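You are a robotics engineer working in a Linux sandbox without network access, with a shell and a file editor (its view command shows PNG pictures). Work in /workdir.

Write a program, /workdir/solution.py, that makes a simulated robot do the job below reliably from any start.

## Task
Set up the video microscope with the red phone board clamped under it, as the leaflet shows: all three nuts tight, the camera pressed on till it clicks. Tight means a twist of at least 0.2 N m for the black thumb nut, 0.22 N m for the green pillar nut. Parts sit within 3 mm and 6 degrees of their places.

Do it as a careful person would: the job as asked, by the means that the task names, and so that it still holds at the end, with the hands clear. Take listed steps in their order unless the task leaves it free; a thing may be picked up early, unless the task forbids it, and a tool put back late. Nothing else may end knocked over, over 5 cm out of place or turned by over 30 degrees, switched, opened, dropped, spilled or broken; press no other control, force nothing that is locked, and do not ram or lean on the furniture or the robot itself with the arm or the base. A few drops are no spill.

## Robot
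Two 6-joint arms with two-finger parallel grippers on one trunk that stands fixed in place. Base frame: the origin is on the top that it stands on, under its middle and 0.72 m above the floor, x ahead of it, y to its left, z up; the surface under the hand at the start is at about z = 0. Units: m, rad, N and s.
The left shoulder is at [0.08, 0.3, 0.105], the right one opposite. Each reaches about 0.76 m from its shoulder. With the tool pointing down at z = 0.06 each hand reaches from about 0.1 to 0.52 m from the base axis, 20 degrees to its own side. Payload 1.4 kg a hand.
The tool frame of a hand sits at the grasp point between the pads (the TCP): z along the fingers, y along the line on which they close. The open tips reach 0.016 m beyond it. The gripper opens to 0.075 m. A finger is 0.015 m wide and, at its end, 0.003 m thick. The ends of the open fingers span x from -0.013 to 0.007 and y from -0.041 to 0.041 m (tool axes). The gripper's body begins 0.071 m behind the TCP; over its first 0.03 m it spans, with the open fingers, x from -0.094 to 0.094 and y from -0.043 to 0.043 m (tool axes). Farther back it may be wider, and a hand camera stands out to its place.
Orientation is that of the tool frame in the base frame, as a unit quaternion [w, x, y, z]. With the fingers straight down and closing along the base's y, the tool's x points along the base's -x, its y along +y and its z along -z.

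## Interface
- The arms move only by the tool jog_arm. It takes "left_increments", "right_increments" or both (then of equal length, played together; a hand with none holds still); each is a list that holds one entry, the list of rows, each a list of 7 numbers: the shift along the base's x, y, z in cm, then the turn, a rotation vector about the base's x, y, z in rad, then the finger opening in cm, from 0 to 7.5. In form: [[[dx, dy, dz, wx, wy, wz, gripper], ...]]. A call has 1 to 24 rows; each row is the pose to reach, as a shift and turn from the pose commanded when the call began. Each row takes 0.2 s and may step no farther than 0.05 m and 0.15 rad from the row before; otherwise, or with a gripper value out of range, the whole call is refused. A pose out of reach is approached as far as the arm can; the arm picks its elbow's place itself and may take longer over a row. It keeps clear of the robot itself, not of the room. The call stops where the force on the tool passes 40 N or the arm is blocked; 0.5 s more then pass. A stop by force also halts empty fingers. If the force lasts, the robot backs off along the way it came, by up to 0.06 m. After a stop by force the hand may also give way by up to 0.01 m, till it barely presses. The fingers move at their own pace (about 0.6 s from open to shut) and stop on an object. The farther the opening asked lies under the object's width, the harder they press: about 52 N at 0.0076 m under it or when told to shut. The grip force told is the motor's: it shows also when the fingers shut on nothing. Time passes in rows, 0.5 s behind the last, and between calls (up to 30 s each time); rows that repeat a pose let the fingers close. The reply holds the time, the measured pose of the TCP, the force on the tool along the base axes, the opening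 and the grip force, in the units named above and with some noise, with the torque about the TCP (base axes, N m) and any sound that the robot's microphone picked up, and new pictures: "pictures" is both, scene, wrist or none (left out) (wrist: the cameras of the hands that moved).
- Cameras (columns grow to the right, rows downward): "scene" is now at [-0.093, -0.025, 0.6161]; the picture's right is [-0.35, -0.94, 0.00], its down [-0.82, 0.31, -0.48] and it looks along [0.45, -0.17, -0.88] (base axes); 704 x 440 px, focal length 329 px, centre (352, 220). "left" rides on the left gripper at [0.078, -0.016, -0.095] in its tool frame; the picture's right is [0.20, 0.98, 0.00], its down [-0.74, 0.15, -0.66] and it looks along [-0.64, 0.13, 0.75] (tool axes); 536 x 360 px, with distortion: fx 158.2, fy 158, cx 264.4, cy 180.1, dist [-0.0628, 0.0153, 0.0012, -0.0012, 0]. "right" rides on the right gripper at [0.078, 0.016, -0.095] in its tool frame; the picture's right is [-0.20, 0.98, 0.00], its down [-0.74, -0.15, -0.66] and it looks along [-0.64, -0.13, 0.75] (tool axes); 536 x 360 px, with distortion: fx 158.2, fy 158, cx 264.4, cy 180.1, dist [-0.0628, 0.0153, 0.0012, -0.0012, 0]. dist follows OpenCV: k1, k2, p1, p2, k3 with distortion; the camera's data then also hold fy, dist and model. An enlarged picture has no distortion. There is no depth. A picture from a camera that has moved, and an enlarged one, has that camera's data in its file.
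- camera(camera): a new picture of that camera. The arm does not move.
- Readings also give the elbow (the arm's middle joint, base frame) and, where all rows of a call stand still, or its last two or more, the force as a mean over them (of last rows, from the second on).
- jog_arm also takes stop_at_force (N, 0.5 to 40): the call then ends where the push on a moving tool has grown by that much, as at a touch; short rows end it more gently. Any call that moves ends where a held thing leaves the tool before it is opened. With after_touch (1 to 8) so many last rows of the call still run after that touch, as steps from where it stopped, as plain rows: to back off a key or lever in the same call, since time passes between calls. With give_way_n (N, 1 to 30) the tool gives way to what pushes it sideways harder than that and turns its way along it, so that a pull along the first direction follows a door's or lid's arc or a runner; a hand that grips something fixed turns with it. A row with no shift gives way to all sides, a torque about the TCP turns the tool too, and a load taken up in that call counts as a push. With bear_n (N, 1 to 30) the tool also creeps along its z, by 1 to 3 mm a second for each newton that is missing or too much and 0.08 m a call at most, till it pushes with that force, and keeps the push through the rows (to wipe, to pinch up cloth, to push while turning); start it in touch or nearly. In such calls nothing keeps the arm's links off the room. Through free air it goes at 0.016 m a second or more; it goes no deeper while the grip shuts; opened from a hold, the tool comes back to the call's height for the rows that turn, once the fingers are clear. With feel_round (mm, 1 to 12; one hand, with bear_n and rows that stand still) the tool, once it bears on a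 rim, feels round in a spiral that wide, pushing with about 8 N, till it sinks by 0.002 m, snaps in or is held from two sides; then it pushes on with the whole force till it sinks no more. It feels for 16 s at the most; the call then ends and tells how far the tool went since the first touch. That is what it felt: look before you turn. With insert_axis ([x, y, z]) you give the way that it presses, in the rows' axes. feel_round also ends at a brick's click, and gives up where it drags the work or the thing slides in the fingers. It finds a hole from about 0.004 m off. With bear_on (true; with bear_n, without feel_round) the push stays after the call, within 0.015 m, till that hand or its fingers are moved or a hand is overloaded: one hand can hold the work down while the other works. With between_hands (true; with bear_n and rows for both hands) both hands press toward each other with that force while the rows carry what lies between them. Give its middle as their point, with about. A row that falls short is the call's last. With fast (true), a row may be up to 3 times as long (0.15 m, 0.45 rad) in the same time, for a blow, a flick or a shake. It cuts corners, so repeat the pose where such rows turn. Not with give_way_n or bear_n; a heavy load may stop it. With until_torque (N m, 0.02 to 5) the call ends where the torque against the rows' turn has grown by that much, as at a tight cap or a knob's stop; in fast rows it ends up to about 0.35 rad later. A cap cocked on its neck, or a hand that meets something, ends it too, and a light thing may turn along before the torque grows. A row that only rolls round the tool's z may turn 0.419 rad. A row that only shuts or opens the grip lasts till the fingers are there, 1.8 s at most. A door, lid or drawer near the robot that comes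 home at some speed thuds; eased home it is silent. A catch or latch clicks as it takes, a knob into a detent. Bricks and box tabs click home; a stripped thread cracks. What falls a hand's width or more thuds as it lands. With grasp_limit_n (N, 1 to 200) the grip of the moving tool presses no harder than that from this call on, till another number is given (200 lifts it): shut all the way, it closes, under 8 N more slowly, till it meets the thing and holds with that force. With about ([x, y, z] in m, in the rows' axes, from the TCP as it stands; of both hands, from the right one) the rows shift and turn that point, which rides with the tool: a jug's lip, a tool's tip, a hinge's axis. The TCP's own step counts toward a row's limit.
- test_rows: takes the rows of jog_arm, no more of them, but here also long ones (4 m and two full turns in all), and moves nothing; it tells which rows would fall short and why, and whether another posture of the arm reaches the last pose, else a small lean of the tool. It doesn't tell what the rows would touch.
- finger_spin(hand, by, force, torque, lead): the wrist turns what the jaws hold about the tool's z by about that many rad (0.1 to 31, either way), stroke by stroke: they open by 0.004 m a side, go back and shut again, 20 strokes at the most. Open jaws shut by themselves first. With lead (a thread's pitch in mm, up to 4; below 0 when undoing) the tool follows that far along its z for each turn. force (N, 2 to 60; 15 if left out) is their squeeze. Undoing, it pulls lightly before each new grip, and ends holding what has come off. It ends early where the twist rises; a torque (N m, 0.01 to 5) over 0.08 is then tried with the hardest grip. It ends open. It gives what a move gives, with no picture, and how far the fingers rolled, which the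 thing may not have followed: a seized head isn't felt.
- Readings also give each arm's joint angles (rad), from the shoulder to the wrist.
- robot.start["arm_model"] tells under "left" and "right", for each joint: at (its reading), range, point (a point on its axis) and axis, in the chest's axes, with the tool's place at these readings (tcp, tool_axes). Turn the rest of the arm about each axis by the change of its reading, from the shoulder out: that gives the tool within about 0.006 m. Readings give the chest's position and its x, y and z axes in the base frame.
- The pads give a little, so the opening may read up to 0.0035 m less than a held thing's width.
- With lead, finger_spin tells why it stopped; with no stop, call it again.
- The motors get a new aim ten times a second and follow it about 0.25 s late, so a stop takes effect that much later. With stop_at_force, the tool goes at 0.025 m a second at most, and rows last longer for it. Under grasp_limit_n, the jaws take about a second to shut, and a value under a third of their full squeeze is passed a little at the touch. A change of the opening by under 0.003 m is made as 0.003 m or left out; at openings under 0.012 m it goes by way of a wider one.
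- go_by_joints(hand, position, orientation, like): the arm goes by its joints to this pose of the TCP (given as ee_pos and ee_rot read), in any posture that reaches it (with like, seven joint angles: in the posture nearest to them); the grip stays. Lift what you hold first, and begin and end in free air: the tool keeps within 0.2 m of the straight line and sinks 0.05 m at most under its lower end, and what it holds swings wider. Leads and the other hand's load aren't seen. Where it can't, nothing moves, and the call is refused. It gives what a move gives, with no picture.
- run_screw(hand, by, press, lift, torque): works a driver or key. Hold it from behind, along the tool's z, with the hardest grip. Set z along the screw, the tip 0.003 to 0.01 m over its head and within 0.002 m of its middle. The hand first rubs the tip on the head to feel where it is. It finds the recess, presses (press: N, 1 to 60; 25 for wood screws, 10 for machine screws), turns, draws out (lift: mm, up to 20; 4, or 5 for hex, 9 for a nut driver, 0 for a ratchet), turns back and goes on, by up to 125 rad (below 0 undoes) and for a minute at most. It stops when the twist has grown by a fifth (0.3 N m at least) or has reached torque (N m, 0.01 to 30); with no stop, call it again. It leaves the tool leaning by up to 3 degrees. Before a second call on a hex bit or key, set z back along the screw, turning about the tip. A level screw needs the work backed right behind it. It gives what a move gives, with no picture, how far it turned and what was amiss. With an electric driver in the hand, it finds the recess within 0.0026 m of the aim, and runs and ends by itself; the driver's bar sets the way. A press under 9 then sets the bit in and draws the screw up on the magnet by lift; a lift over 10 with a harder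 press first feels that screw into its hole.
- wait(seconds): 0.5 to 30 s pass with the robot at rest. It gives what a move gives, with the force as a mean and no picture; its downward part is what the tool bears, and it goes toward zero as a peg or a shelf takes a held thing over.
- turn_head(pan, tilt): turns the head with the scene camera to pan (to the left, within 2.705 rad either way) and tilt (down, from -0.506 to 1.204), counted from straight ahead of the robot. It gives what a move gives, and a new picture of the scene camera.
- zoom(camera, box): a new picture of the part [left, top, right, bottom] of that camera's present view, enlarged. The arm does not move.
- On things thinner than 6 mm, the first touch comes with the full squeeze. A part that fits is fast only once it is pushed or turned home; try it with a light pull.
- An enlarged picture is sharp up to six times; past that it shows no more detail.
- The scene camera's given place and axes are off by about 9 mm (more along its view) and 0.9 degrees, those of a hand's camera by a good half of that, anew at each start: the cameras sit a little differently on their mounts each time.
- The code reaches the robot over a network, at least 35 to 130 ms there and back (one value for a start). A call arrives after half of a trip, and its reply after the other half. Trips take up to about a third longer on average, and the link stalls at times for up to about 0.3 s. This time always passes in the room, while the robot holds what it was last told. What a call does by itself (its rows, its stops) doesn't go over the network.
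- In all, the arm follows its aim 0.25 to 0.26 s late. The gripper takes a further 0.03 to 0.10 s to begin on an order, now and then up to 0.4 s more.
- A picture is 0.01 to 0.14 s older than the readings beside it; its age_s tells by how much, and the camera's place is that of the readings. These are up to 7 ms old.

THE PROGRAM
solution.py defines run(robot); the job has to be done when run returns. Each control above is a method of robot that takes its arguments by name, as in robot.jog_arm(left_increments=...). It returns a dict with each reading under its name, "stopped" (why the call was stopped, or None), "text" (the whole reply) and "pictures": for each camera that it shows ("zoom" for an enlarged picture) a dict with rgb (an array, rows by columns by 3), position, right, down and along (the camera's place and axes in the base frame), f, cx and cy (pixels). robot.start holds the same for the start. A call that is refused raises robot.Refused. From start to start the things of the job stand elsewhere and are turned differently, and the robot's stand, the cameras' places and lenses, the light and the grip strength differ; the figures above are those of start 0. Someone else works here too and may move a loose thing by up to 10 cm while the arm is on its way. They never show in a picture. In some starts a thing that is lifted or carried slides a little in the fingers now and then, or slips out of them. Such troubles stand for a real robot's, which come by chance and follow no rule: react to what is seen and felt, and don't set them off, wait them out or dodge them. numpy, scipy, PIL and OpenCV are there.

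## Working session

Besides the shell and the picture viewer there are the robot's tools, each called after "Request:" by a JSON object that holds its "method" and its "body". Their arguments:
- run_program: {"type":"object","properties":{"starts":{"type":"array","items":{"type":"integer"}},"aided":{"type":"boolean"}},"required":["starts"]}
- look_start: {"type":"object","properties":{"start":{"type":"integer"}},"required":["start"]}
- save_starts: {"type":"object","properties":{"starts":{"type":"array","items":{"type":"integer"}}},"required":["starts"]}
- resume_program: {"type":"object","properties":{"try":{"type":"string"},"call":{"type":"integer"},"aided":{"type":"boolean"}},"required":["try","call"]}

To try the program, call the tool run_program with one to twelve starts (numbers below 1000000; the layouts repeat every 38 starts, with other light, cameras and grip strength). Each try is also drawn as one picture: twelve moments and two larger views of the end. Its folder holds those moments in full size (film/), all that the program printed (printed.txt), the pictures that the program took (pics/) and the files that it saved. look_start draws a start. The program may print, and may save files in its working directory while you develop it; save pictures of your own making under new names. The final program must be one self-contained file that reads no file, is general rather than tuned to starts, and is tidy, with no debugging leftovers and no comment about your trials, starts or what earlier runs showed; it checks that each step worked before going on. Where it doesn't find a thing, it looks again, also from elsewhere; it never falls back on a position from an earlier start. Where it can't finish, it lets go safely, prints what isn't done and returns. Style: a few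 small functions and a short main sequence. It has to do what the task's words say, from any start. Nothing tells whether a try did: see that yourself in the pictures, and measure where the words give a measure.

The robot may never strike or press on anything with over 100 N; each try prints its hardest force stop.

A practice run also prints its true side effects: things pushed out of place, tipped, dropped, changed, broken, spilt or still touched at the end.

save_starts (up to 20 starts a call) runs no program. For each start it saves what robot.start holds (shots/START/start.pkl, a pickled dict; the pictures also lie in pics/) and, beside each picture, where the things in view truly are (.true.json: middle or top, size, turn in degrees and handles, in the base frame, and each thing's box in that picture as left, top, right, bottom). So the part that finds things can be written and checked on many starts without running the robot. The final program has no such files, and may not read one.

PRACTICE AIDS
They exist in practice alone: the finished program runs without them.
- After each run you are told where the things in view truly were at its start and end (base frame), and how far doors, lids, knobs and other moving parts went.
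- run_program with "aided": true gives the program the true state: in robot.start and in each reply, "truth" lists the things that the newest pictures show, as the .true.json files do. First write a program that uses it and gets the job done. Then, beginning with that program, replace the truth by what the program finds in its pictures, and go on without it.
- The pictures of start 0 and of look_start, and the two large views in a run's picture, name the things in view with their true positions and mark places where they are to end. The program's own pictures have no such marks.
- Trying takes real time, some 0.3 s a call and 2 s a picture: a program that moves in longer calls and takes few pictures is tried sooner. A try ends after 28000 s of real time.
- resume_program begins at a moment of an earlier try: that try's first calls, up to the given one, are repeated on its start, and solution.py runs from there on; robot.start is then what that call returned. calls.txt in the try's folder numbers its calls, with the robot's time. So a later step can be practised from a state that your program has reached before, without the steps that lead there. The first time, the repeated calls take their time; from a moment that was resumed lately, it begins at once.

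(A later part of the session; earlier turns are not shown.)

```bash
cd /workdir && cat dev/src/50*
```

```text
# ---------------------------------------------------------------- arms and cameras

# How far the joints may be from their readings: for good, in one posture, and after one move.
JOINT_ERROR = np.array([[15, 15, 18, 35, 35, 50], [5.5, 5.5, 7, 8.5, 8.5, 8.5], [1.5, 0.6, 0.6, 1, 1.5, 2]]) / 1000
SWAY = np.diag((2.5 * JOINT_ERROR[1]) ** 2)                            # and now and then, as after a touch
PARKED = np.array([0.0, -0.7, 1.55, 0.6, 0.0, 0.0])
STIFFNESS = np.array([80, 80, 80, 10, 10, 10]) * 1000.0                # of the joints, in N mm per rad
MOST_SAG = np.array([4, 25, 20, 60, 40, 30]) / 1000
SHAKE = 0.011, -0.009, 0.007, -0.005, 0.0035, -0.002, 0, 0
WIDE_OPEN, FULL_SQUEEZE = 75.0, 200


class Stopped(Trouble):
    """A move ended before its last row."""


class Arm:
    """One arm. Its poses and joint angles are true ones, as far as they are known, not those that it reads."""

    def __init__(self, robot, belief, hand):
        self.robot, self.belief, self.hand = robot, belief, hand
        self.errors, self.slot = np.zeros(18), belief.claim(self, np.diag(JOINT_ERROR.ravel() ** 2))
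        self.held, self.held_width, self.clicked, self.foot = None, 0.0, False, pose((60, 300 * SIDE[hand], 0))
        self.other = None
        self.read(robot.start)
        self.aim, self.sag, self.opening = self.reading, np.zeros(6), WIDE_OPEN
        self.camera = Camera(robot, belief, hand, self, spread(4.5, 0.006))

    def read(self, reply):
        j, mirror = reply[self.hand + '_joint angles'], -SIDE[self.hand]
        q = np.array([mirror * j[0], j[1], j[3], j[4], mirror * (j[5] - PI / 2), mirror * j[6]])
        J, miss = jacobian(self.hand, q)[:3], 1000 * np.array(reply[self.hand + '_ee_pos']) - fk(self.hand, q)[:3, 3]
        self.reading = q + J.T @ np.linalg.solve(J @ J.T + np.eye(3) * 200 ** 2, miss)
        self.width = 1000 * reply[self.hand + '_width']
        self.clicked |= any(line.startswith('heard') and ('snap' in line or 'click' in line) for line in reply.get('text', '').split('\n'))

    @property
    def offset(self):
        return self.errors.reshape(3, 6).sum(0)

    @property
    def q(self):
        return self.reading + self.offset

    @property
    def T(self):
        return fk(self.hand, self.q)

    @property
    def target(self):
        """Where the joints would come to rest if nothing held them back."""
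        return self.aim + self.offset - self.sag

    @property
    def aimed(self):
        return fk(self.hand, self.target)

    def nudge(self, change):
        self.errors = self.errors + change

    def slope(self):
        H = np.zeros((6, Belief.SIZE))
        H[:, self.slot] = np.tile(jacobian(self.hand, self.q), 3)
        return H

    def loosen(self, cov):
        self.belief.fade(slice(self.slot.start + 6, self.slot.start + 12), 1.0, cov)

    def leeway(self, q):
        """How far the joints are from their ends."""
        return min((q - self.offset - Q_LOW).min(), (Q_HIGH - q + self.offset).min())

    def nimble(self, q):
        """Whether the arm is well away from its ends, from full stretch, and from having its hand over its own foot."""
        return self.leeway(q) > 0.015 and q[2] > 0.44 and (links(self.hand, q)[3] - links(self.hand, q)[0]) @ rz(q[0])[:, 0] > 25

    def solve(self, T, margin=0.02):
        q = ik(self.hand, T)
        return q if q is not None and self.leeway(q) > margin and q[2] > 0.45 else None

    def eased(self, T, point):
        """The pose T, leant a little about that point if the wrist does not bend far enough for it."""
        q = ik(self.hand, T)
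        excess = 0 if q is None else q[3] - self.offset[3] - Q_HIGH[3] + 0.03
        for lean in np.arange(0.02, 0.17, 0.02) if 0 < excess < 0.3 else ():
            leant = pose(point, rot(-lean * rz(q[0])[:, 1])) @ pose(-point) @ T
            if self.solve(leant, 0.03) is not None:
                return leant
        return T

    def take(self, reply):
        """Takes in the readings after a move."""
        before = self.reading
        self.read(reply)
        kept = np.repeat([1, math.exp(-(norm(self.reading - before) / 0.6) ** 2), 0], 6)
        self.errors *= kept
        self.belief.fade(self.slot, kept, np.diag(JOINT_ERROR.ravel() ** 2 * (1 - kept ** 2)))

    def send(self, path, **options):
        """Runs through these joint angles, one row each."""
        while path:
            aims, begin = [q - self.offset + self.sag for q in path[:24]], fk(self.hand, self.aim)
            lead = joint_steps(self.hand, self.aim, aims[0], 46.0, 0.142)[1:-1]
            aims, path = (lead + aims)[:24], path[24 - len(lead):]
            rows = [[*map(float, gap(begin, fk(self.hand, q)) * (0.1, 0.1, 0.1, 1, 1, 1)), self.opening / 10] for q in aims]
            try:
                reply = self.robot.jog_arm(**{self.hand + '_increments': [rows]}, **options)
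            except self.robot.Refused as refusal:
                raise Trouble(f'a move was refused: {refusal}') from refusal
            self.take(reply)
            self.aim = aims[-1]
            stop = reply['stopped'] or 'out of reach' in reply['text'] and 'a pose was out of reach'
            if stop:
                self.aim = self.reading
                self.take(self.robot.wait(seconds=1.0))
            if self.held and not self.opening and self.width < self.held_width - 5:
                lost, self.held = self.held, None
                lost.lose()
                raise Trouble(f'the {lost.name} slipped out of the fingers')
            if stop or 'leant on' in reply['text']:
                raise Stopped(stop or 'the arm touched something')

    def along(self, T, step=25.0, turn=0.1, start=None):
        """Joint angles on the straight line to T."""
        start = self.aimed if start is None else start
        way = gap(start, T)
        count = int(max(norm(way[:3]) / step, norm(way[3:]) / turn)) + 1
        path = [self.solve(moved(start, way * (k + 1) / count), -0.01) for k in range(count)]
        if any(q is None for q in path):
            raise Trouble('a pose is out of reach')
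        return path

    def line(self, T, step=25.0, **options):
        self.send(self.along(T, step), **options)

    def swing(self, *stops):
        """Goes straight in joint angles from each stop to the next, slowing down at each."""
        path = [self.target]
        for stop in stops:
            steps = joint_steps(self.hand, path[-1], stop, 32.0, 0.13)
            path += [(3 * steps[0] + steps[1]) / 4, *steps[1:-1], (steps[-2] + 3 * stop) / 4, stop]
        self.send(path[1:])

    def glide(self, T):
        """Goes to T and ends with a dying shake, which keeps friction from leaving an error and moves the tool as little as can be."""
        path = self.along(T, 12.0)
        J = jacobian(self.hand, path[-1])[:3] * np.array([[1], [1], [2]])
        signs = min(product((1, -1), (1.3,), (1.3, -1.3), *[(1, -1)] * 3), key=lambda s: norm(J @ s))
        self.send(path + [path[-1] + size * np.array(signs) for size in SHAKE])

    def settle(self, T, within):
        """Goes to T through free air, and allows from then on for the sag that shows there. Gives how far off it ends."""
        for _ in range(3):
            self.glide(T)
            miss = gap(self.T, T)
            if max(norm(miss[:3] / within), norm(miss[3:]) / (0.01 * np.max(within))) < 1:
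                break
            self.sag = np.clip(self.sag + 0.8 * (ik(self.hand, T) - self.q), -MOST_SAG, MOST_SAG)
        return norm(miss[:3])

    def pushing(self, T, point, force):
        """The joint angles to aim at, for the tool to stand at T and push that point straight down with that force."""
        q = self.along(T, start=T)[0]
        return q - force * (lever(point - T[:3, 3]) @ jacobian(self.hand, q))[2] / STIFFNESS

    def relax(self):
        """Stops pushing."""
        self.line(self.T, 6.0)

    def grip(self, opening, squeeze=FULL_SQUEEZE):
        self.opening, self.sag = opening, np.zeros(6)
        with suppress(Stopped):
            self.send([self.target] * (3 if squeeze == FULL_SQUEEZE else 8), grasp_limit_n=squeeze)

    def bodies(self, q):
        """The arm at those joint angles, as shapes with their poses; the fingers come first, the foot last."""
        shoulder, elbow, _, root, T = links(self.hand, q)
        return [(fingers(round(self.width), 1.5), T), (PALM, T), (WRIST_MOTOR, pose(root, rz(q[0]) @ ry(q[1:4].sum()))),
                (FORE_LINK, pose(elbow, rz(q[0]) @ ry(q[1] + q[2]))), (UPPER_LINK, pose(shoulder, rz(q[0]) @ ry(q[1]))), (FOOT, self.foot)]

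    def spine(self, q):
        """Points along the upper arm, the forearm and the hand at those joint angles."""
        shoulder, elbow, wrist, root, T = links(self.hand, q)
        return np.r_[np.linspace(shoulder, elbow, 5)[:-1], np.linspace(elbow, wrist, 4), np.linspace(root, T[:3, 3], 4)]

    def balls(self, q, opening):
        """Balls that fill the arm at those joint angles, eight for its forearm and wrist first."""
        _, elbow, wrist, root, T = links(self.hand, q)
        hand, motor = hand_balls(round(opening), -16 * SIDE[self.hand]), pose(root, rz(q[0]) @ ry(q[1:4].sum()))
        centres = np.r_[np.linspace(elbow, wrist, 6), apply(motor, [(-69, 0, -2), (-64, 0, -20)]), apply(T, hand[:, :3])]
        return np.c_[centres, np.r_[np.linspace(55, 42, 6), 34, 34, hand[:, 3]]]


def joint_steps(hand, a, b, step, turn):
    """Joint angles from a to b, close enough that the tool goes and turns no farther than that between two."""
    speeds = [jacobian(hand, a + (b - a) * share) @ (b - a) for share in (0, 0.25, 0.5, 0.75, 1)]
    count = max(max(norm(v[:3]) / step, norm(v[3:]) / turn, np.abs(b - a).max() / 0.2) for v in speeds)
    return list(np.linspace(a, b, int(count) + 2))


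class Camera(Frame):
    def __init__(self, robot, belief, name, parent, cov):
        self.robot, self.name, self.lens = robot, name, robot.start['pictures'][name]
        super().__init__(belief, parent, inv(parent.T) @ told_pose(self.lens), cov)
        self.size = np.array(self.lens['rgb'].shape[1::-1])

    def pixels(self, points):
        """Where the points lie in its whole picture."""
        v = apply(inv(self.T), points)
        v = np.clip(v[:, :2] / np.maximum(v[:, 2:], 1.0), -2, 2)
        k1, k2 = self.lens['dist'][:2] if 'dist' in self.lens else (0, 0)
        r2 = dots(v, v)[:, None]
        return v * (1 + k1 * r2 + k2 * r2 ** 2) * self.lens['f'] + (self.lens['cx'], self.lens['cy'])

    def recall(self, view):
        view.T = self.T

    def face(self, points):
        """Whether any of the points lie in its picture."""
        return (np.abs(self.pixels(points) / self.size - 0.5) < 0.47).all(1).any()

    def enlarge(self, corner, size):
        box = [int(round(v)) for v in (*corner, *(corner + size))]
        return self.robot.zoom(camera=self.name, box=box)['pictures']['zoom']

    def zoom(self, points, margin=8.0):
        """An enlarged picture of the points."""
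        pixels = np.clip(self.pixels(points), 0, self.size)
        lo, hi = pixels.min(0), pixels.max(0)
        margin *= self.lens['f'] / norm(np.mean(points, 0) - self.T[:3, 3])
        size = self.size * np.clip(((hi - lo + 2 * margin) / self.size).max(), 1 / 6, 0.8)
        return View(self.enlarge(np.clip((lo + hi - size) / 2, 0, self.size - size), size), self.T)


class Head(Camera):
    """The scene camera; it rides on the pose that the robot tells for it."""

    def __init__(self, robot, belief):
        self.told = told_pose(robot.start['pictures']['scene'])
        super().__init__(robot, belief, 'scene', Frame(belief, None, self.told, spread(0, 0)), spread(8.0, 0.012))

    def turn(self, pan, tilt=1.0):
        picture = self.robot.turn_head(pan=pan, tilt=tilt)['pictures']['scene']
        self.parent.local = self.told = told_pose(picture)
        self.loosen(spread(0.2, 0.0005))
        return picture

    def mosaic(self, pan, points, times=3):
        """The whole view at that pan, pieced together from enlarged pictures where the points lie."""
        whole = self.turn(pan)
        rgb = cv2.resize(np.ascontiguousarray(whole['rgb']), None, fx=times, fy=times)
        whole = dict(whole, rgb=rgb, **{key: whole[key] * times for key in ('f', 'cx', 'cy')})
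        pixels, tile = self.pixels(points), self.size / times
        for cell in np.unique(pixels[((pixels > 0) & (pixels < self.size)).all(1)] // tile, axis=0):
            part = self.enlarge(np.clip(cell * tile - 2, 0, self.size - tile - 4), tile + 4)
            k, (x, y), (width, height) = whole['f'] / part['f'], (cell * self.size).astype(int), self.size
            M = np.c_[np.eye(2) * k, [whole[c] - 0.5 - k * (part[c] - 0.5) - at for c, at in (('cx', x), ('cy', y))]]
            piece, plain = cv2.warpAffine(part['rgb'], M, (width, height), borderMode=cv2.BORDER_REPLICATE), rgb[y:y + height, x:x + width]
            plain[:] = np.minimum(piece * (plain.mean((0, 1)) / piece.mean((0, 1))), 255)
        return View(whole, self.T)

    def recall(self, view):
        """Takes the head to stand as it did for that view."""
        self.parent.local = view.told
        view.T = self.T

    def face(self, points):
        """Turns to the points, unless they are well in view."""
        self.parent.local, point = self.told, points.mean(0)
        if np.abs(self.pixels(point[None])[0] / self.size - 0.5).max() > 0.33:
            way = point - self.T[:3, 3]
            self.turn(math.atan2(way[1], way[0]), float(np.clip(math.atan2(-way[2], norm(way[:2])), 0.6, 1.15)))
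        return True
```

```bash
cd /workdir && cat dev/src/60* 
```

```text
# ---------------------------------------------------------------- the bench: things, looking and finding a way

ROUND = 24                                        # the symmetry given to round things
ON_TABLE = spread((25, 25, 0.1), (0.001, 0.001, 0.2))
MODEL_ERROR = spread(0.12, 0.003)
GIRTH = np.repeat([74.0, 97.5], [8, 4])           # the robot keeps its arms apart as if their spines were this thick


class Thing(Frame):
    """Something with a shape. It lies at height rest till it is moved, and looks the same after each 1/symmetry turn."""

    def __init__(self, belief, name, shape, symmetry=1, rest=0.0):
        super().__init__(belief, None, pose(), spread(0, 0))
        self.name, self.shape, self.symmetry, self.rest = name, shape, symmetry, rest
        self.found = self.mapped = self.dropped = self.seated = False

    @property
    def middle(self):
        return apply(self.T, self.shape.middle)

    @property
    def corners(self):
        return apply(self.T, self.shape.corners)

    @property
    def upright(self):
        return self.T[2, 2] > 0.7

    def lose(self):
        self.attach(None)
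        self.found, self.dropped, self.rest = False, True, 0.0

    def turns(self):
        return [pose(R=rz(2 * PI * k / self.symmetry)) for k in range(self.symmetry)]

    def lies(self):
        """The ways in which it may lie on the table: upright or, if it is round or square and has fallen, on its side."""
        lies = [pose((0, 0, self.rest)), pose((0, 0, self.shape.hi[0]), ry(PI / 2))]
        return lies if self.dropped and self.symmetry >= 4 and self.shape.hi[2] > 10 else lies[:1]


class Clutter:
    """How far points are from whatever else stands about: all that could lie behind pixels which don't show bare mat."""
    CELL, CORNER, COUNT = 10.0, np.array([-400.0, -1100.0, 0.0]), (140, 220, 72)

    def __init__(self, surveys):
        floor = np.stack(np.meshgrid(*map(np.arange, self.COUNT[:2]), 0, indexing='ij'), -1)[:, :, 0] * self.CELL + self.CORNER
        free, mat = np.zeros((*floor.shape[:2], 30), bool), np.zeros(floor.shape[:2], bool)
        for survey in surveys:
            survey.camera.recall(survey.view)
            bare = cv2.morphologyEx(survey.mat.astype(np.uint8), cv2.MORPH_OPEN, np.ones((7, 7))) > 0
            clear = cv2.morphologyEx((bare | survey.covered).astype(np.uint8), cv2.MORPH_CLOSE, np.ones((5, 5))) > 0
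            for level in reversed(range(free.shape[2])):
                pixels = survey.view.project(floor + UP * level * self.CELL)
                inside = survey.view.inside(pixels)
                free[..., level] |= inside & (survey.lookup(clear, pixels) | survey.lookup(survey.robot, pixels) & (floor[..., 0] < 150))
            mat |= inside & survey.lookup(bare, pixels)
        labels, _ = ndimage.label(ndimage.binary_opening(mat))
        rows = np.argwhere(labels == np.bincount(labels[labels > 0]).argmax())
        table = cv2.fillConvexPoly(np.zeros(mat.shape, np.uint8), cv2.convexHull(np.r_[rows, rows * (0, 1)][:, ::-1].astype(np.int32)), 1)
        height = np.where(free.any(2), np.minimum((free.argmax(2) + 1) // 2, 8), self.COUNT[2])
        height[floor[..., 0] < 20] = 0
        self.set_heights(ndimage.median_filter(np.where(table, height, self.COUNT[2]), 2))

    def set_heights(self, height):
        self.height, self.room = height, np.full(self.COUNT, np.inf, np.float32)
        for level in np.unique(height[height > 0]):
            aside, above = ndimage.distance_transform_edt(height < level), np.maximum(np.arange(self.COUNT[2]) - level + 1, 0)
            self.room = np.minimum(self.room, self.CELL * np.hypot(aside[..., None], above, dtype=np.float32))

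    def distance(self, points):
        return ndimage.map_coordinates(self.room, ((points - self.CORNER) / self.CELL).T, order=1, mode='nearest')


class Bench:
    def __init__(self, robot):
        self.robot, self.belief = robot, Belief()
        self.arms = [Arm(robot, self.belief, hand) for hand in SIDE]
        self.arms[1].other, self.arms[0].other = self.arms
        self.head = Head(robot, self.belief)
        self.plan = None
        self.things, self.surveys, self.clutter, self.chance = [], [], None, np.random.default_rng(0)
        self.jaws, self.stand = Thing(self.belief, 'fingers', None), self.add(Thing(self.belief, 'stand', STAND))

    def add(self, thing):
        self.things.append(thing)
        return thing

    @property
    def parts(self):
        return [thing for thing in self.things if isinstance(thing, Part)]

    def scene(self, *without):
        return [(thing.shape, thing.T) for thing in self.things if thing.found and thing not in without]

    def robot_bodies(self):
        return [body for arm in self.arms for body in arm.bodies(arm.q)] + [MAST]

    def see(self, view, camera, thing, slack=None, least=0.45, others=None):
        """Fits the thing to the view and learns from that; tells whether it is there.

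        slack tells which frames may have slipped, and how far; it is emptied when the view shows that they have.
        """
        view.T = camera.T
        if others is None:
            arm = camera.parent
            others = self.scene(thing) + (self.robot_bodies() if camera is self.head else arm.bodies(arm.q)[:1] + arm.other.bodies(arm.other.q))
        doubt = thing.doubt(camera) + MODEL_ERROR
        fit = locate(view, thing.shape, thing.T, doubt, others)
        if slack:
            known, enough = self.belief.P.copy(), max(0.5 * fit.count, 35 + 0.6 * thing.shape.radius)
            for frame, cov in slack.items():
                frame.loosen(cov)
            wide = thing.doubt(camera) + MODEL_ERROR
            if fit.score < 0.85:
                far = locate(view, thing.shape, thing.T, wide, others)
                fit = far if far.score > max(fit.score + 0.15, 0.6) and far.count > enough else fit
            surprise = gap(thing.T, fit.T)
            if fit.score < 0.6 or fit.count <= enough or surprise @ (np.linalg.inv(doubt) - np.linalg.inv(wide)) @ surprise < 14:
                self.belief.P = known
            else:
                slack.clear()
        return fit.count >= 12 and fit.score >= least and self.learn(camera, thing, fit)

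    def learn(self, camera, thing, fit):
        """Takes in a fit, allowing for a model that is a little off, most of all in the distance that its size tells."""
        carry, sight = lever(fit.T[:3, 3] - fit.middle), np.r_[fit.middle - camera.T[:3, 3], 0, 0, 0] * 0.2 / thing.shape.radius
        soften = np.linalg.inv(np.eye(6) + fit.info @ (carry @ MODEL_ERROR @ carry.T + np.outer(sight, sight)))
        self.belief.observe(thing.slope(camera), soften @ fit.info, soften @ (fit.pull + fit.info @ gap(thing.T, fit.T)))
        return True

    def look(self, camera, things, slack=None, points=None):
        """Takes one picture of the things and gives those that it shows. The slack goes for the first and the last."""
        points = np.concatenate([thing.corners for thing in things]) if points is None else points
        if not camera.face(points):
            return []
        view = camera.zoom(points, 16.0 if slack else 8.0)
        return [thing for thing in things if self.see(view, camera, thing, slack if thing in (things[0], things[-1]) else None)]

    def look_round(self, arm, things, slack, points=None):
        """Looks from both hands and from the head. If one of them finds a slip, those before it look again."""
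        cameras, shown = [arm.camera, arm.other.camera, self.head], []
        for k, camera in enumerate(cameras):
            unused = bool(slack)
            shown += self.look(camera, things, slack, points)
            if unused and not slack:
                cameras += cameras[:k]
        return shown

    def clearance(self, arm, path, opening, load=None, without=(), beside=(PARKED,)):
        """The least room round the arm, and round a load (points in the tool frame), at each of these joint angles.

        beside lists the joint angles that the other arm takes meanwhile.
        """
        balls = np.array([arm.balls(q, opening) for q in path])
        if load is not None:
            balls = np.concatenate([balls, [np.c_[apply(fk(arm.hand, q), load), np.zeros(len(load))] for q in path]], 1)
        radius = balls[..., 3] + np.minimum(0.3 * balls[..., 3], 5)
        room = np.minimum(balls[..., 2] + 6, self.clutter.distance(balls[..., :3].reshape(-1, 3)).reshape(radius.shape) + 6) - radius
        own = [(FOOT_ZONE, arm.foot), (FOOT, arm.foot), MAST]
        others = [(FOOT_ZONE, arm.other.foot), (COLUMN_ZONE, arm.other.foot), *(body for q in beside for body in arm.other.bodies(q))]
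        for bodies, extra in ((self.scene(*without), 0), (own, 4), (others, 7)):
            for shape, T in bodies:
                local = apply(inv(T), balls[..., :3])
                near = ((local > shape.lo - radius[..., None] - 40) & (local < shape.hi + radius[..., None] + 40)).all(-1)
                room[near] = np.minimum(room[near], shape.distance(local[near]) - radius[near] - extra)
        for k, q in enumerate(path):
            upper = apply(inv(pose(links(arm.hand, q)[0], rz(q[0]) @ ry(q[1]))), balls[k, 8:, :3])
            room[k, 8:] = np.minimum(room[k, 8:], UPPER_LINK.distance(upper) - radius[k, 8:] - 6)
        apart = cdist(np.concatenate([arm.spine(q) for q in path]), np.concatenate([arm.other.spine(q) for q in beside]))
        apart = apart - np.tile(GIRTH, len(path))[:, None] - np.tile(GIRTH, len(beside))
        return np.minimum(room.min(1), 2 * apart.reshape(len(path), -1).min(1)).clip(max=40)

    def travel(self, arm, q, opening=None):
        """Takes the arm to those joint angles, with the other one out of the way. The fingers only move in free air."""
        self.park(arm.other)
        if opening not in (None, arm.opening):
            self.swing(arm, Route(self, arm, arm.target).climb(arm.target)[-1])
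            arm.grip(opening)
        self.swing(arm, q)

    def park(self, arm):
        if np.abs(arm.q - PARKED).max() > 0.15:
            self.swing(arm, PARKED)

    def swing(self, arm, q):
        for _ in range(3):
            try:
                return arm.swing(*Route(self, arm, q).find())
            except Stopped as stop:
                print(f'The {arm.hand} arm was held up: {stop}')
        raise Trouble(f'the {arm.hand} arm does not get through')


class Route:
    """The search for a way along which an arm, with what it holds, can swing to a goal."""

    def __init__(self, bench, arm, goal):
        self.bench, self.arm, self.ends = bench, arm, [arm.target, goal]
        self.load = None if arm.held is None else apply(arm.held.local, arm.held.shape.sketch)
        self.chance, self.checked, self.ample = bench.chance, {}, 22
        self.tight = self.room(self.ends) - 2

    def room(self, path):
        arm = self.arm
        room = self.bench.clearance(arm, path, arm.width if arm.held else max(arm.width, arm.opening), self.load, [arm.held], [arm.other.q])
        return np.where([arm.nimble(q) for q in path], room, np.minimum(room, 0))

    def tips(self, path):
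        return np.array([fk(self.arm.hand, q)[:3, 3] for q in path])

    def free(self, path):
        """Where there is room enough; near its ends the way may be as tight as they are."""
        away = np.linalg.norm(self.tips(path)[:, None] - self.tips(self.ends), axis=2)
        return self.room(path) > np.minimum((self.tight + self.ample / 150 * away).min(1), self.ample)

    def climb(self, q):
        """Short steps from q toward ever more room."""
        steps = []
        for _ in range(10):
            J = jacobian(self.arm.hand, q) * np.array([[1], [1], [1], [160], [160], [160]])
            tries = q + (unit(self.chance.normal(size=(40, 6)) + (0, 0, 1, 0, 0, 0)) * 22) @ J @ np.linalg.inv(J.T @ J + 900 * np.eye(6))
            room = self.room(tries)
            q = tries[room.argmax()]
            steps.append(q)
            if room.max() > 34:
                break
        return steps

    def shortest(self, nodes):
        """The shortest chain of nodes from the first to the second with all its links free, or None."""
        spots = np.c_[np.array(nodes) * (60, 60, 60, 60, 60, 40), self.tips(nodes)]
        cost = np.linalg.norm(spots[:, None] - spots, axis=2) ** 1.05 + 40
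        while True:
            for (a, b), free in self.checked.items():
                cost[a, b] = cost[b, a] = cost[a, b] if free else np.inf
            before, chain = dijkstra(cost, indices=1, return_predecessors=True)[1], [0]
            if before[0] < 0 or len(self.checked) > 900:
                return None
            while chain[-1] != 1:
                chain.append(before[chain[-1]])
            for link in zip(chain, chain[1:]):
                if link not in self.checked:
                    self.checked[link] = self.free(joint_steps(self.arm.hand, nodes[link[0]], nodes[link[1]], 12.0, 0.1)).all()
                if not self.checked[link]:
                    break
            else:
                return [nodes[k] for k in chain[1:]]

    def find(self):
        nodes = list(self.ends)
        for attempt, self.ample in enumerate((22, 22, 22, 15, 15, 10, 10)):
            stops, self.checked = [], {link: free for link, free in self.checked.items() if free or attempt not in (3, 5)}
            for end in self.ends:
                steps = self.climb(end)
                tucked = np.r_[steps[-1][0], -0.45, 1.2, 1.2, 0, steps[-1][5]]
                stops += steps + [steps[-1] + share * (tucked - steps[-1]) - (0, rise, 0, 0, 0, 0) + self.chance.normal(0, 0.1 * attempt, 6)
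                                  for share in (0, 0.2, 0.45, 0.9) for rise in (0, 0.15, 0.35) if share or rise]
            nodes += [q for q, free in zip(stops, self.free(stops)) if free]
            way = self.shortest(nodes)
            if way:
                return way
        raise Trouble('there is no clear way for the arm')
```

```bash
cd /workdir && cat dev/src/70* 
```

```text
# ---------------------------------------------------------------- choosing a hand and a grasp

TILTS = np.radians([-60, -50, -40, -30, -20, -10, 0, 10, 20, 30, 40, 45, 50, 55, 60, 70])
SIDE_TILTS = np.radians([40, 45, 50, 55, 60, 70, 80, 90, 100, 115, 130, 140])          # for a part that lies on its side
PAD = np.array([(x, 0, z) for x in np.linspace(-7, 7, 8) for z in np.linspace(-8, TIP, 17)])
STANDOFF = 32.0                                   # how far the hand stays back before and after a grasp


@dataclass(frozen=True)
class Pinch:
    """Where a part can be held: between faces that far apart across a level direction, with the tips down to low."""
    width: float
    low: float
    high: float
    across: float = 0.0
    at: tuple = (0.0, 0.0)
    cost: float = 0.0
    squeeze: float = FULL_SQUEEZE

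    def tool(self, side, tilt):
        """The tool's pose in the part's frame; its fingers lean by tilt about the line on which they close."""
        R = rz(self.across + side * PI / 2) @ ry(PI - tilt)
        pad = PAD @ R.T
        bottom = pad[:, 2].min()
        middle = pad[pad[:, 2] - bottom < self.high - self.low].mean(0)
        return pose((self.at[0] - middle[0], self.at[1] - middle[1], self.low - bottom), R)


@dataclass
class Seat:
    """Where a part belongs on a host. It meets its guide entry mm higher, fits it closely from snug mm, and may be let go below let_go mm."""
    host: Thing
    local: np.ndarray
    entry: float
    snug: float
    let_go: float = 0.0
    twist: float = 0.0
    click: bool = False

    @property
    def T(self):
        return self.host.T @ self.local


class Part(Thing):
    def __init__(self, belief, name, shape, symmetry, pinches, seat, rest=0.0):
        super().__init__(belief, name, shape, symmetry, rest)
        self.pinches, self.seat, self.loose = pinches, seat, bool(seat.twist or seat.click)
        self.failed, self.origin, self.in_reach = [], None, False

    @property
    def miss(self):
        """Its offset from its seat."""
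        return self.T[:3, 3] - self.seat.T[:3, 3]

    @property
    def near_seat(self):
        return (self.seat.host.seated or self.seat.host.shape is STAND) and norm(self.miss[:2]) < 12 and self.miss[2] > -6 and self.upright

    @property
    def engaged(self):
        """Whether it is well on its guide."""
        return self.near_seat and norm(self.miss[:2]) < 5 and self.miss[2] < self.seat.snug - 3.2

    @property
    def home(self):
        """Whether it is on its seat; what lies between low guides must not ride on them."""
        miss, rise = gap(self.seat.T, self.T), (self.corners - apply(self.seat.T, self.shape.corners))[:, 2].max()
        return self.found and norm(miss[:3]) < 2.5 and norm(miss[3:]) < 0.08 and (self.seat.snug > 6 or rise < 1.3 + 0.4 * len(self.failed))


@dataclass
class Plan:
    """One move of a part, from where it lies to its seat or to a stopover."""
    part: Part
    arm: Arm
    pinch: Pinch
    grasp: np.ndarray                             # the tool's pose in the part's frame
    cost: float
    skew: float = 0.0                             # by how much the closing fingers have to turn the part
    plumb: tuple = (0, 0, 1)                      # about this axis of its own
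    pick_turn: np.ndarray = None                  # which of the part's like sides faces the hand, where it lies
    seat_turn: np.ndarray = None                  # and on its seat
    drop: float = 0.0                             # how far above the seat the hand has to let go
    sweep: float = 0.0                            # how far it can turn a nut clockwise from there
    stopover: np.ndarray = None                   # where on the table the part is to go instead

    @property
    def approach(self):
        """The tool's pose in the part's frame before the fingers close."""
        pivot = pose((*self.pinch.at, self.grasp[2, 3]))
        return pivot @ pose(R=rot(np.multiply(self.skew, self.plumb))) @ inv(pivot) @ self.grasp

    @property
    def opening(self):
        return min(self.pinch.width + 13 + 50 * abs(self.skew), WIDE_OPEN)

    @property
    def goal(self):
        return self.part.seat.T @ self.seat_turn

    def like(self, other):
        return self.arm is other.arm and self.pinch is other.pinch and norm(gap(self.grasp, other.grasp)[3:]) < 0.2


def backed(T, distance):
    return T @ pose((0, 0, -distance))


def strain(bench, arm, poses, opening, without=()):
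    """A cost for taking the tool through these poses; infinite if it can't be done."""
    path = [arm.solve(T) for T in poses]
    if any(q is None for q in path):
        return np.inf
    room = bench.clearance(arm, [ik(arm.hand, lifted(T, 2.0)) if T[2, 3] < 60 else q for T, q in zip(poses, path)], opening, without=without).min()
    leeway, stretch = min(arm.leeway(q) for q in path), min(q[2] for q in path)
    if room < 0.5:
        return np.inf
    return max(0, 1 - room / 6) + max(0, 1 - leeway / 0.15) + max(0, 0.9 - stretch) + 0.2 * abs(path[0][4]) + 0.05 * abs(path[0][5])


def in_sight(arm, q, points, bodies):
    """Which of the points these bodies do not hide from the hand's camera at those joint angles."""
    eye = (fk(arm.hand, q) @ arm.camera.local)[:3, 3]
    return cast(bodies, eye, unit(points - eye))[0] > np.linalg.norm(points - eye, axis=1) - 1


def hidden(bench, plan, q, T):
    """Whether other things hide most of the part, at that pose, from the hand's camera at those joint angles."""
    return in_sight(plan.arm, q, apply(T, plan.part.shape.sketch), bench.scene(plan.part)).mean() < 0.45


def pick_cost(bench, plan, T, without=()):
    """A cost for taking the part from that pose, or for setting it down there."""
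    arm, tool = plan.arm, T @ plan.approach
    cost = strain(bench, arm, [tool, backed(tool, STANDOFF / 2), backed(tool, STANDOFF), lifted(tool, STANDOFF)], plan.opening, without)
    return cost + 2.0 * (cost < np.inf and hidden(bench, plan, ik(arm.hand, backed(tool, STANDOFF)), T))


def seat_cost(bench, plan, T):
    """A cost for setting the part down at T from above, and the height at which it has to be let go."""
    seat, tool, opening = plan.part.seat, lifted(T @ plan.grasp, max(-plan.pinch.low, 0)), plan.pinch.width + 8
    hover = [plan.arm.eased(lifted(tool, height), T[:3, 3] + UP * height) for height in (seat.entry + 6, seat.entry + 14)]
    entering = strain(bench, plan.arm, [lifted(tool, seat.snug + 4), *hover], opening, [plan.part])
    for drop in np.arange(0, seat.let_go + 0.1, 12) if entering < np.inf else ():
        low = lifted(tool, drop)
        cost = strain(bench, plan.arm, [low, backed(low, STANDOFF), lifted(tool, (drop + seat.entry) / 2)], opening, [plan.part])
        if cost < np.inf:
            return max(entering, cost) + 0.012 * drop, drop
    return np.inf, 0.0


def cheapest(plans):
    return sorted((plan for plan in plans if plan.cost < np.inf), key=lambda plan: plan.cost)


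def grasps(bench, part, tilts=TILTS):
    """Ways to hold the part; upright ones are liked better, and those that went wrong before less."""
    plans = [Plan(part, arm, pinch, pinch.tool(side, tilt), pinch.cost + (0.5 * tilt if tilt > 0 else -2 * tilt))
             for arm, pinch, side, tilt in product(bench.arms, part.pinches, (1, -1)[:1 + part.symmetry % 2], tilts)]
    return cheapest(replace(plan, cost=plan.cost + 0.6 * sum(map(plan.like, part.failed))) for plan in plans)


def seatings(bench, part):
    """All ways to hold the part that let a hand set it on its seat."""
    plans = grasps(bench, part)
    for plan in plans:
        costs, drops = np.array([seat_cost(bench, plan, part.seat.T @ turn) for turn in part.turns()]).T
        best, cost = costs.argmin(), costs.min()
        if part.seat.twist:
            cost, best, steps = min((costs[np.arange(k - n, k + 1)].mean() + 4 / n, k, n) for k in range(ROUND) for n in range(2, 9))
            plan.sweep = steps * 2 * PI / ROUND
        plan.seat_turn, plan.drop = part.turns()[best], drops[best]
        plan.cost += cost
    return cheapest(plans)


def picks(bench, plans, count=1, without=()):
    """The best few of these plans for their part as it lies."""
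    best = []
    for plan in plans:
        if len(best) == count and plan.cost > best[-1].cost:
            break
        part, ways = plan.part, []
        turns = part.turns()
        if not part.upright and part.symmetry == 4:
            turns += [pose((0, 0, part.shape.hi[2]), rx(PI)) @ turn for turn in turns]
        for skew in (0, 0.25, -0.25, 0.45, -0.45)[:1 if part.symmetry == ROUND and part.upright else 3 if part.rest else 5]:
            if not ways:
                skewed = [replace(plan, skew=skew, plumb=(part.T @ turn)[2, :3], pick_turn=turn, cost=plan.cost + 6 * abs(skew)) for turn in turns]
                ways = cheapest(replace(way, cost=way.cost + pick_cost(bench, way, part.T @ way.pick_turn, without)) for way in skewed)
        best = cheapest(best + ways[:1])[:count]
    return best


@contextmanager
def foreseen(bench, part):
    """The bench as it will be when the part's turn has come."""
    earlier = {other: (other.parent, other.local, other.found) for other in bench.parts[:bench.parts.index(part)] if not other.seated}
    for other in earlier:
        other.parent, other.local, other.found = other.seat.host, other.seat.local, True
    yield
    for other, state in earlier.items():
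        other.parent, other.local, other.found = state


def free_spots(bench, part, lie=np.eye(4)):
    """Poses for the part, lying so, on open table, the handiest first."""
    grid = np.stack(np.meshgrid(np.arange(0, 640, 10), np.arange(-600, 600, 10), 10.0, indexing='ij'), -1).reshape(-1, 3)
    fixed = bench.scene(part) + [(FOOT_ZONE, arm.foot) for arm in bench.arms] + [MAST]
    room = np.min([bench.clutter.distance(grid)] + [shape.distance(apply(inv(T), grid)) for shape, T in fixed], 0).reshape(64, 120)
    places, spots = grid[(np.abs(grid[:, 0] - 320) < 200) & (np.abs(grid[:, 1]) < 480)] * (1, 1, 0), []
    for turn in np.arange(0, 2 * PI / (part.symmetry if lie[2, 2] > 0.7 else 1) - 0.01, PI / 6):
        T = pose(R=rz(turn)) @ pose(-apply(lie, part.shape.middle) * (1, 1, 0)) @ lie
        cells = np.round((places[:, None] + apply(T, part.shape.sketch) - grid[0]) / 10).astype(int)
        least = room[cells[..., 0], cells[..., 1]].min(1)
        merit = np.where(least > 17, np.minimum(least, 50) - 0.06 * np.linalg.norm(places - (280, 0, 0), axis=1), -np.inf)
        for _ in range(16):
            best = merit.argmax()
            spots.append((merit[best], pose(places[best]) @ T))
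            merit[np.linalg.norm(places - places[best], axis=1) < 70] = -np.inf
    return [T for merit, T in sorted(spots, key=lambda spot: -spot[0]) if merit > -np.inf]


def setting_down(bench, plans, T):
    """The best of these plans for setting their part down at T."""
    part = plans[0].part
    ways = [replace(plan, skew=0, seat_turn=turn) for plan in plans for turn in part.turns()[::max(part.symmetry // 8, 1)]]
    cost, k = min((way.cost + pick_cost(bench, way, T @ way.seat_turn, [part]), k) for k, way in enumerate(ways))
    return replace(ways[k], cost=cost, skew=plans[k * len(plans) // len(ways)].skew, stopover=T)


def first_holds(bench, part):
    """Each hand's best few ways to take the part as it lies."""
    holds = grasps(bench, part, TILTS if part.upright else SIDE_TILTS)
    return cheapest(way for arm in bench.arms for way in picks(bench, [plan for plan in holds if plan.arm is arm], 6))


def best_stopover(bench, firsts, spots, onward, most=np.inf):
    """One of the first plans, made to end at the spot from which the onward plans cost least, and less than most."""
    part, best = firsts[0].part, None
    with foreseen(bench, part):
        costs = [min(setting_down(bench, onward, T).cost if onward else 9, 9) + k / len(spots) / 2 for k, T in enumerate(spots)]
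    for k in np.argsort(costs):
        if costs[k] < most and norm(gap(part.T, spots[k]) * (1, 1, 1, 100, 100, 100 / part.symmetry)) > 40:
            first = setting_down(bench, firsts, spots[k])
            if costs[k] + first.cost / 3 < most:
                most, best = costs[k] + first.cost / 3, first
    return best


def stopover(bench, part, most=np.inf):
    """A plan to stand the part in a place from which it can be seated for less than most, or else in any handy place.

    A part on its side that no hand can stand up is first laid down turned another way.
    """
    firsts = first_holds(bench, part)
    if not firsts:
        return None
    with foreseen(bench, part):
        plans = seatings(bench, part)
    onward = [plan for arm in bench.arms for plan in [p for p in plans if p.arm is arm][:4]]
    best = best_stopover(bench, firsts, free_spots(bench, part), onward, most)
    if best or part.upright or most < np.inf:
        return best
    return best_stopover(bench, firsts, free_spots(bench, part, part.lies()[-1]), grasps(bench, part, SIDE_TILTS[1:4:2]), 9)


def hindrances(bench, part):
    """The fewest loose parts that have to go before a hand can get at this one."""
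    others = [other for other in bench.parts if other.found and not other.seated and other is not part and other.shape is not BOARD]
    others = sorted((other for other in others if norm(other.middle - part.middle) < 300), key=lambda other: -other.shape.radius)
    for other in list(others):
        if picks(bench, grasps(bench, part), without=[o for o in others if o is not other]):
            others.remove(other)
    return others if picks(bench, grasps(bench, part), without=others) else []


def way_out(bench, part, depth=2):
    """A plan to move the part aside or, if it is hemmed in, one that is in its way."""
    plan = None if part.shape is BOARD else stopover(bench, part)
    for other in hindrances(bench, part) if depth and not plan else ():
        plan = plan or way_out(bench, other, depth - 1)
    return plan


def shut_in(bench, part):
    """Whether the part will be much harder to get at when its turn has come than it is now."""
    now = picks(bench, grasps(bench, part))
    with foreseen(bench, part):
        then = picks(bench, grasps(bench, part))
    return bool(now) and (not then or then[0].cost > now[0].cost + 0.6)


def choose(bench, part):
    """The next move toward getting the part onto its seat."""
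    for later in bench.parts[bench.parts.index(part) + 1:] if part.shape is BRACKET else ():
        if later.found and not later.in_reach:
            later.in_reach = True
            if shut_in(bench, later) and (plan := stopover(bench, later)):
                return plan
    plans = seatings(bench, part)
    if not plans:
        raise Hopeless(f'no hand can reach the place of the {part.name}')
    if part.loose and part.engaged:
        return replace(plans[0], pick_turn=pose(R=rz(yaw_of(plans[0].goal) - yaw_of(part.T))))
    for direct in picks(bench, plans, without=[part.seat.host] * (part.shape is BOARD)):
        awkward = direct.cost > plans[0].cost + 1.6 and part.shape is not BOARD
        return awkward and stopover(bench, part, direct.cost - 1.0) or direct
    if plan := way_out(bench, part):
        return plan
    raise Hopeless(f'no hand can take the {part.name} as it lies')


def add_kit(bench):
    """Enters the parts, in the order of the leaflet."""
    def part(name, shape, symmetry, pinches, host, place, entry, snug=None, turn=0.0, rest=0.0, **fastening):
        seat = Seat(host, pose(place, rz(turn)), entry, snug or entry, **fastening)
        return bench.add(Part(bench.belief, name, shape, symmetry, pinches, seat, rest))

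    def on_pillar(name, shape, symmetry, pinches, z):
        return part(name, shape, symmetry, pinches, stand, (PILLAR_X, 0, z), PILLAR_TOP - z, 173 - z, let_go=max(155 - z, 0))

    def by_ring(width, high):
        return [Pinch(width, 2, high, across, (-PILLAR_X, 0), 1.2) for across in np.radians([45, 67, 90, 113, 135])]

    stand = bench.stand
    cradle = part('teal cradle', CRADLE, 2, [Pinch(56, 0.6, 5, squeeze=6)], stand, (0, 0, 16.5), 4.5)
    part('red phone board', BOARD, 1, [Pinch(40, -3.2, 1.7)], cradle, (0, 0, 5), 2, rest=8)
    sides = ('left', STUD_Y, 0), ('right', -STUD_Y, PI)
    for side, y, turn in sides:
        part(f'{side} gold clamp', CLAMP, 1, [Pinch(20, 1, 8), Pinch(49, 2, 8, PI / 2, (0, -0.5), 0.3)], stand, (0, y, 22.6), STUD_TOP - 22.6, turn=turn)
    for side, y, _ in sides:
        part(f'{side} thumb nut', THUMB_NUT, ROUND, [Pinch(26.2, 5, 15)], stand, (0, y, 30.6), 13, twist=0.2)
    on_pillar('long spacer', LONG_SPACER, 4, [Pinch(30, 37, 55), Pinch(30, 10, 55)], 16)
    on_pillar('ring lamp', LAMP, 1, [Pinch(30, 4, 22, PI / 2), *by_ring(58, 16)], 71)
    on_pillar('orange spacer', SHORT_SPACER, 4, [Pinch(30, 3, 20)], 93)
    focus = on_pillar('focus arm', FOCUS_ARM, 1, [Pinch(30, 22, 40, PI / 2, (3, 0)), *by_ring(52, 18)], 113)
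    bracket = on_pillar('monitor bracket', BRACKET, 1, [Pinch(30, 2, 24), *[Pinch(20.8, 2, 24, 0, (0, -y), y / 120) for y in (45, 85)]], 153)
    part('washer', WASHER, ROUND, [Pinch(32, 0.4, 5)], stand, (PILLAR_X, 0, 177), PILLAR_TOP - 177)
    part('green nut', PILLAR_NUT, ROUND, [Pinch(34.2, 5, 15)], stand, (PILLAR_X, 0, 182), 13, twist=0.22)
    lens = part('zoom lens', LENS, ROUND, [Pinch(44, 44, 66)], focus, (-PILLAR_X, 0, -17), 35)
    part('blue camera', CAMERA, ROUND, [Pinch(44, 8, 36)], lens, (0, 0, 75.5), 10.5, click=True)
    part('monitor', MONITOR, 1, [Pinch(14, low, 78, 0, (0, y), 0.004 * abs(y)) for low in (55, 24) for y in (0, 35, -35)],
         bracket, (0, -84.3, 6.5), 17.5, rest=4, let_go=8)
```

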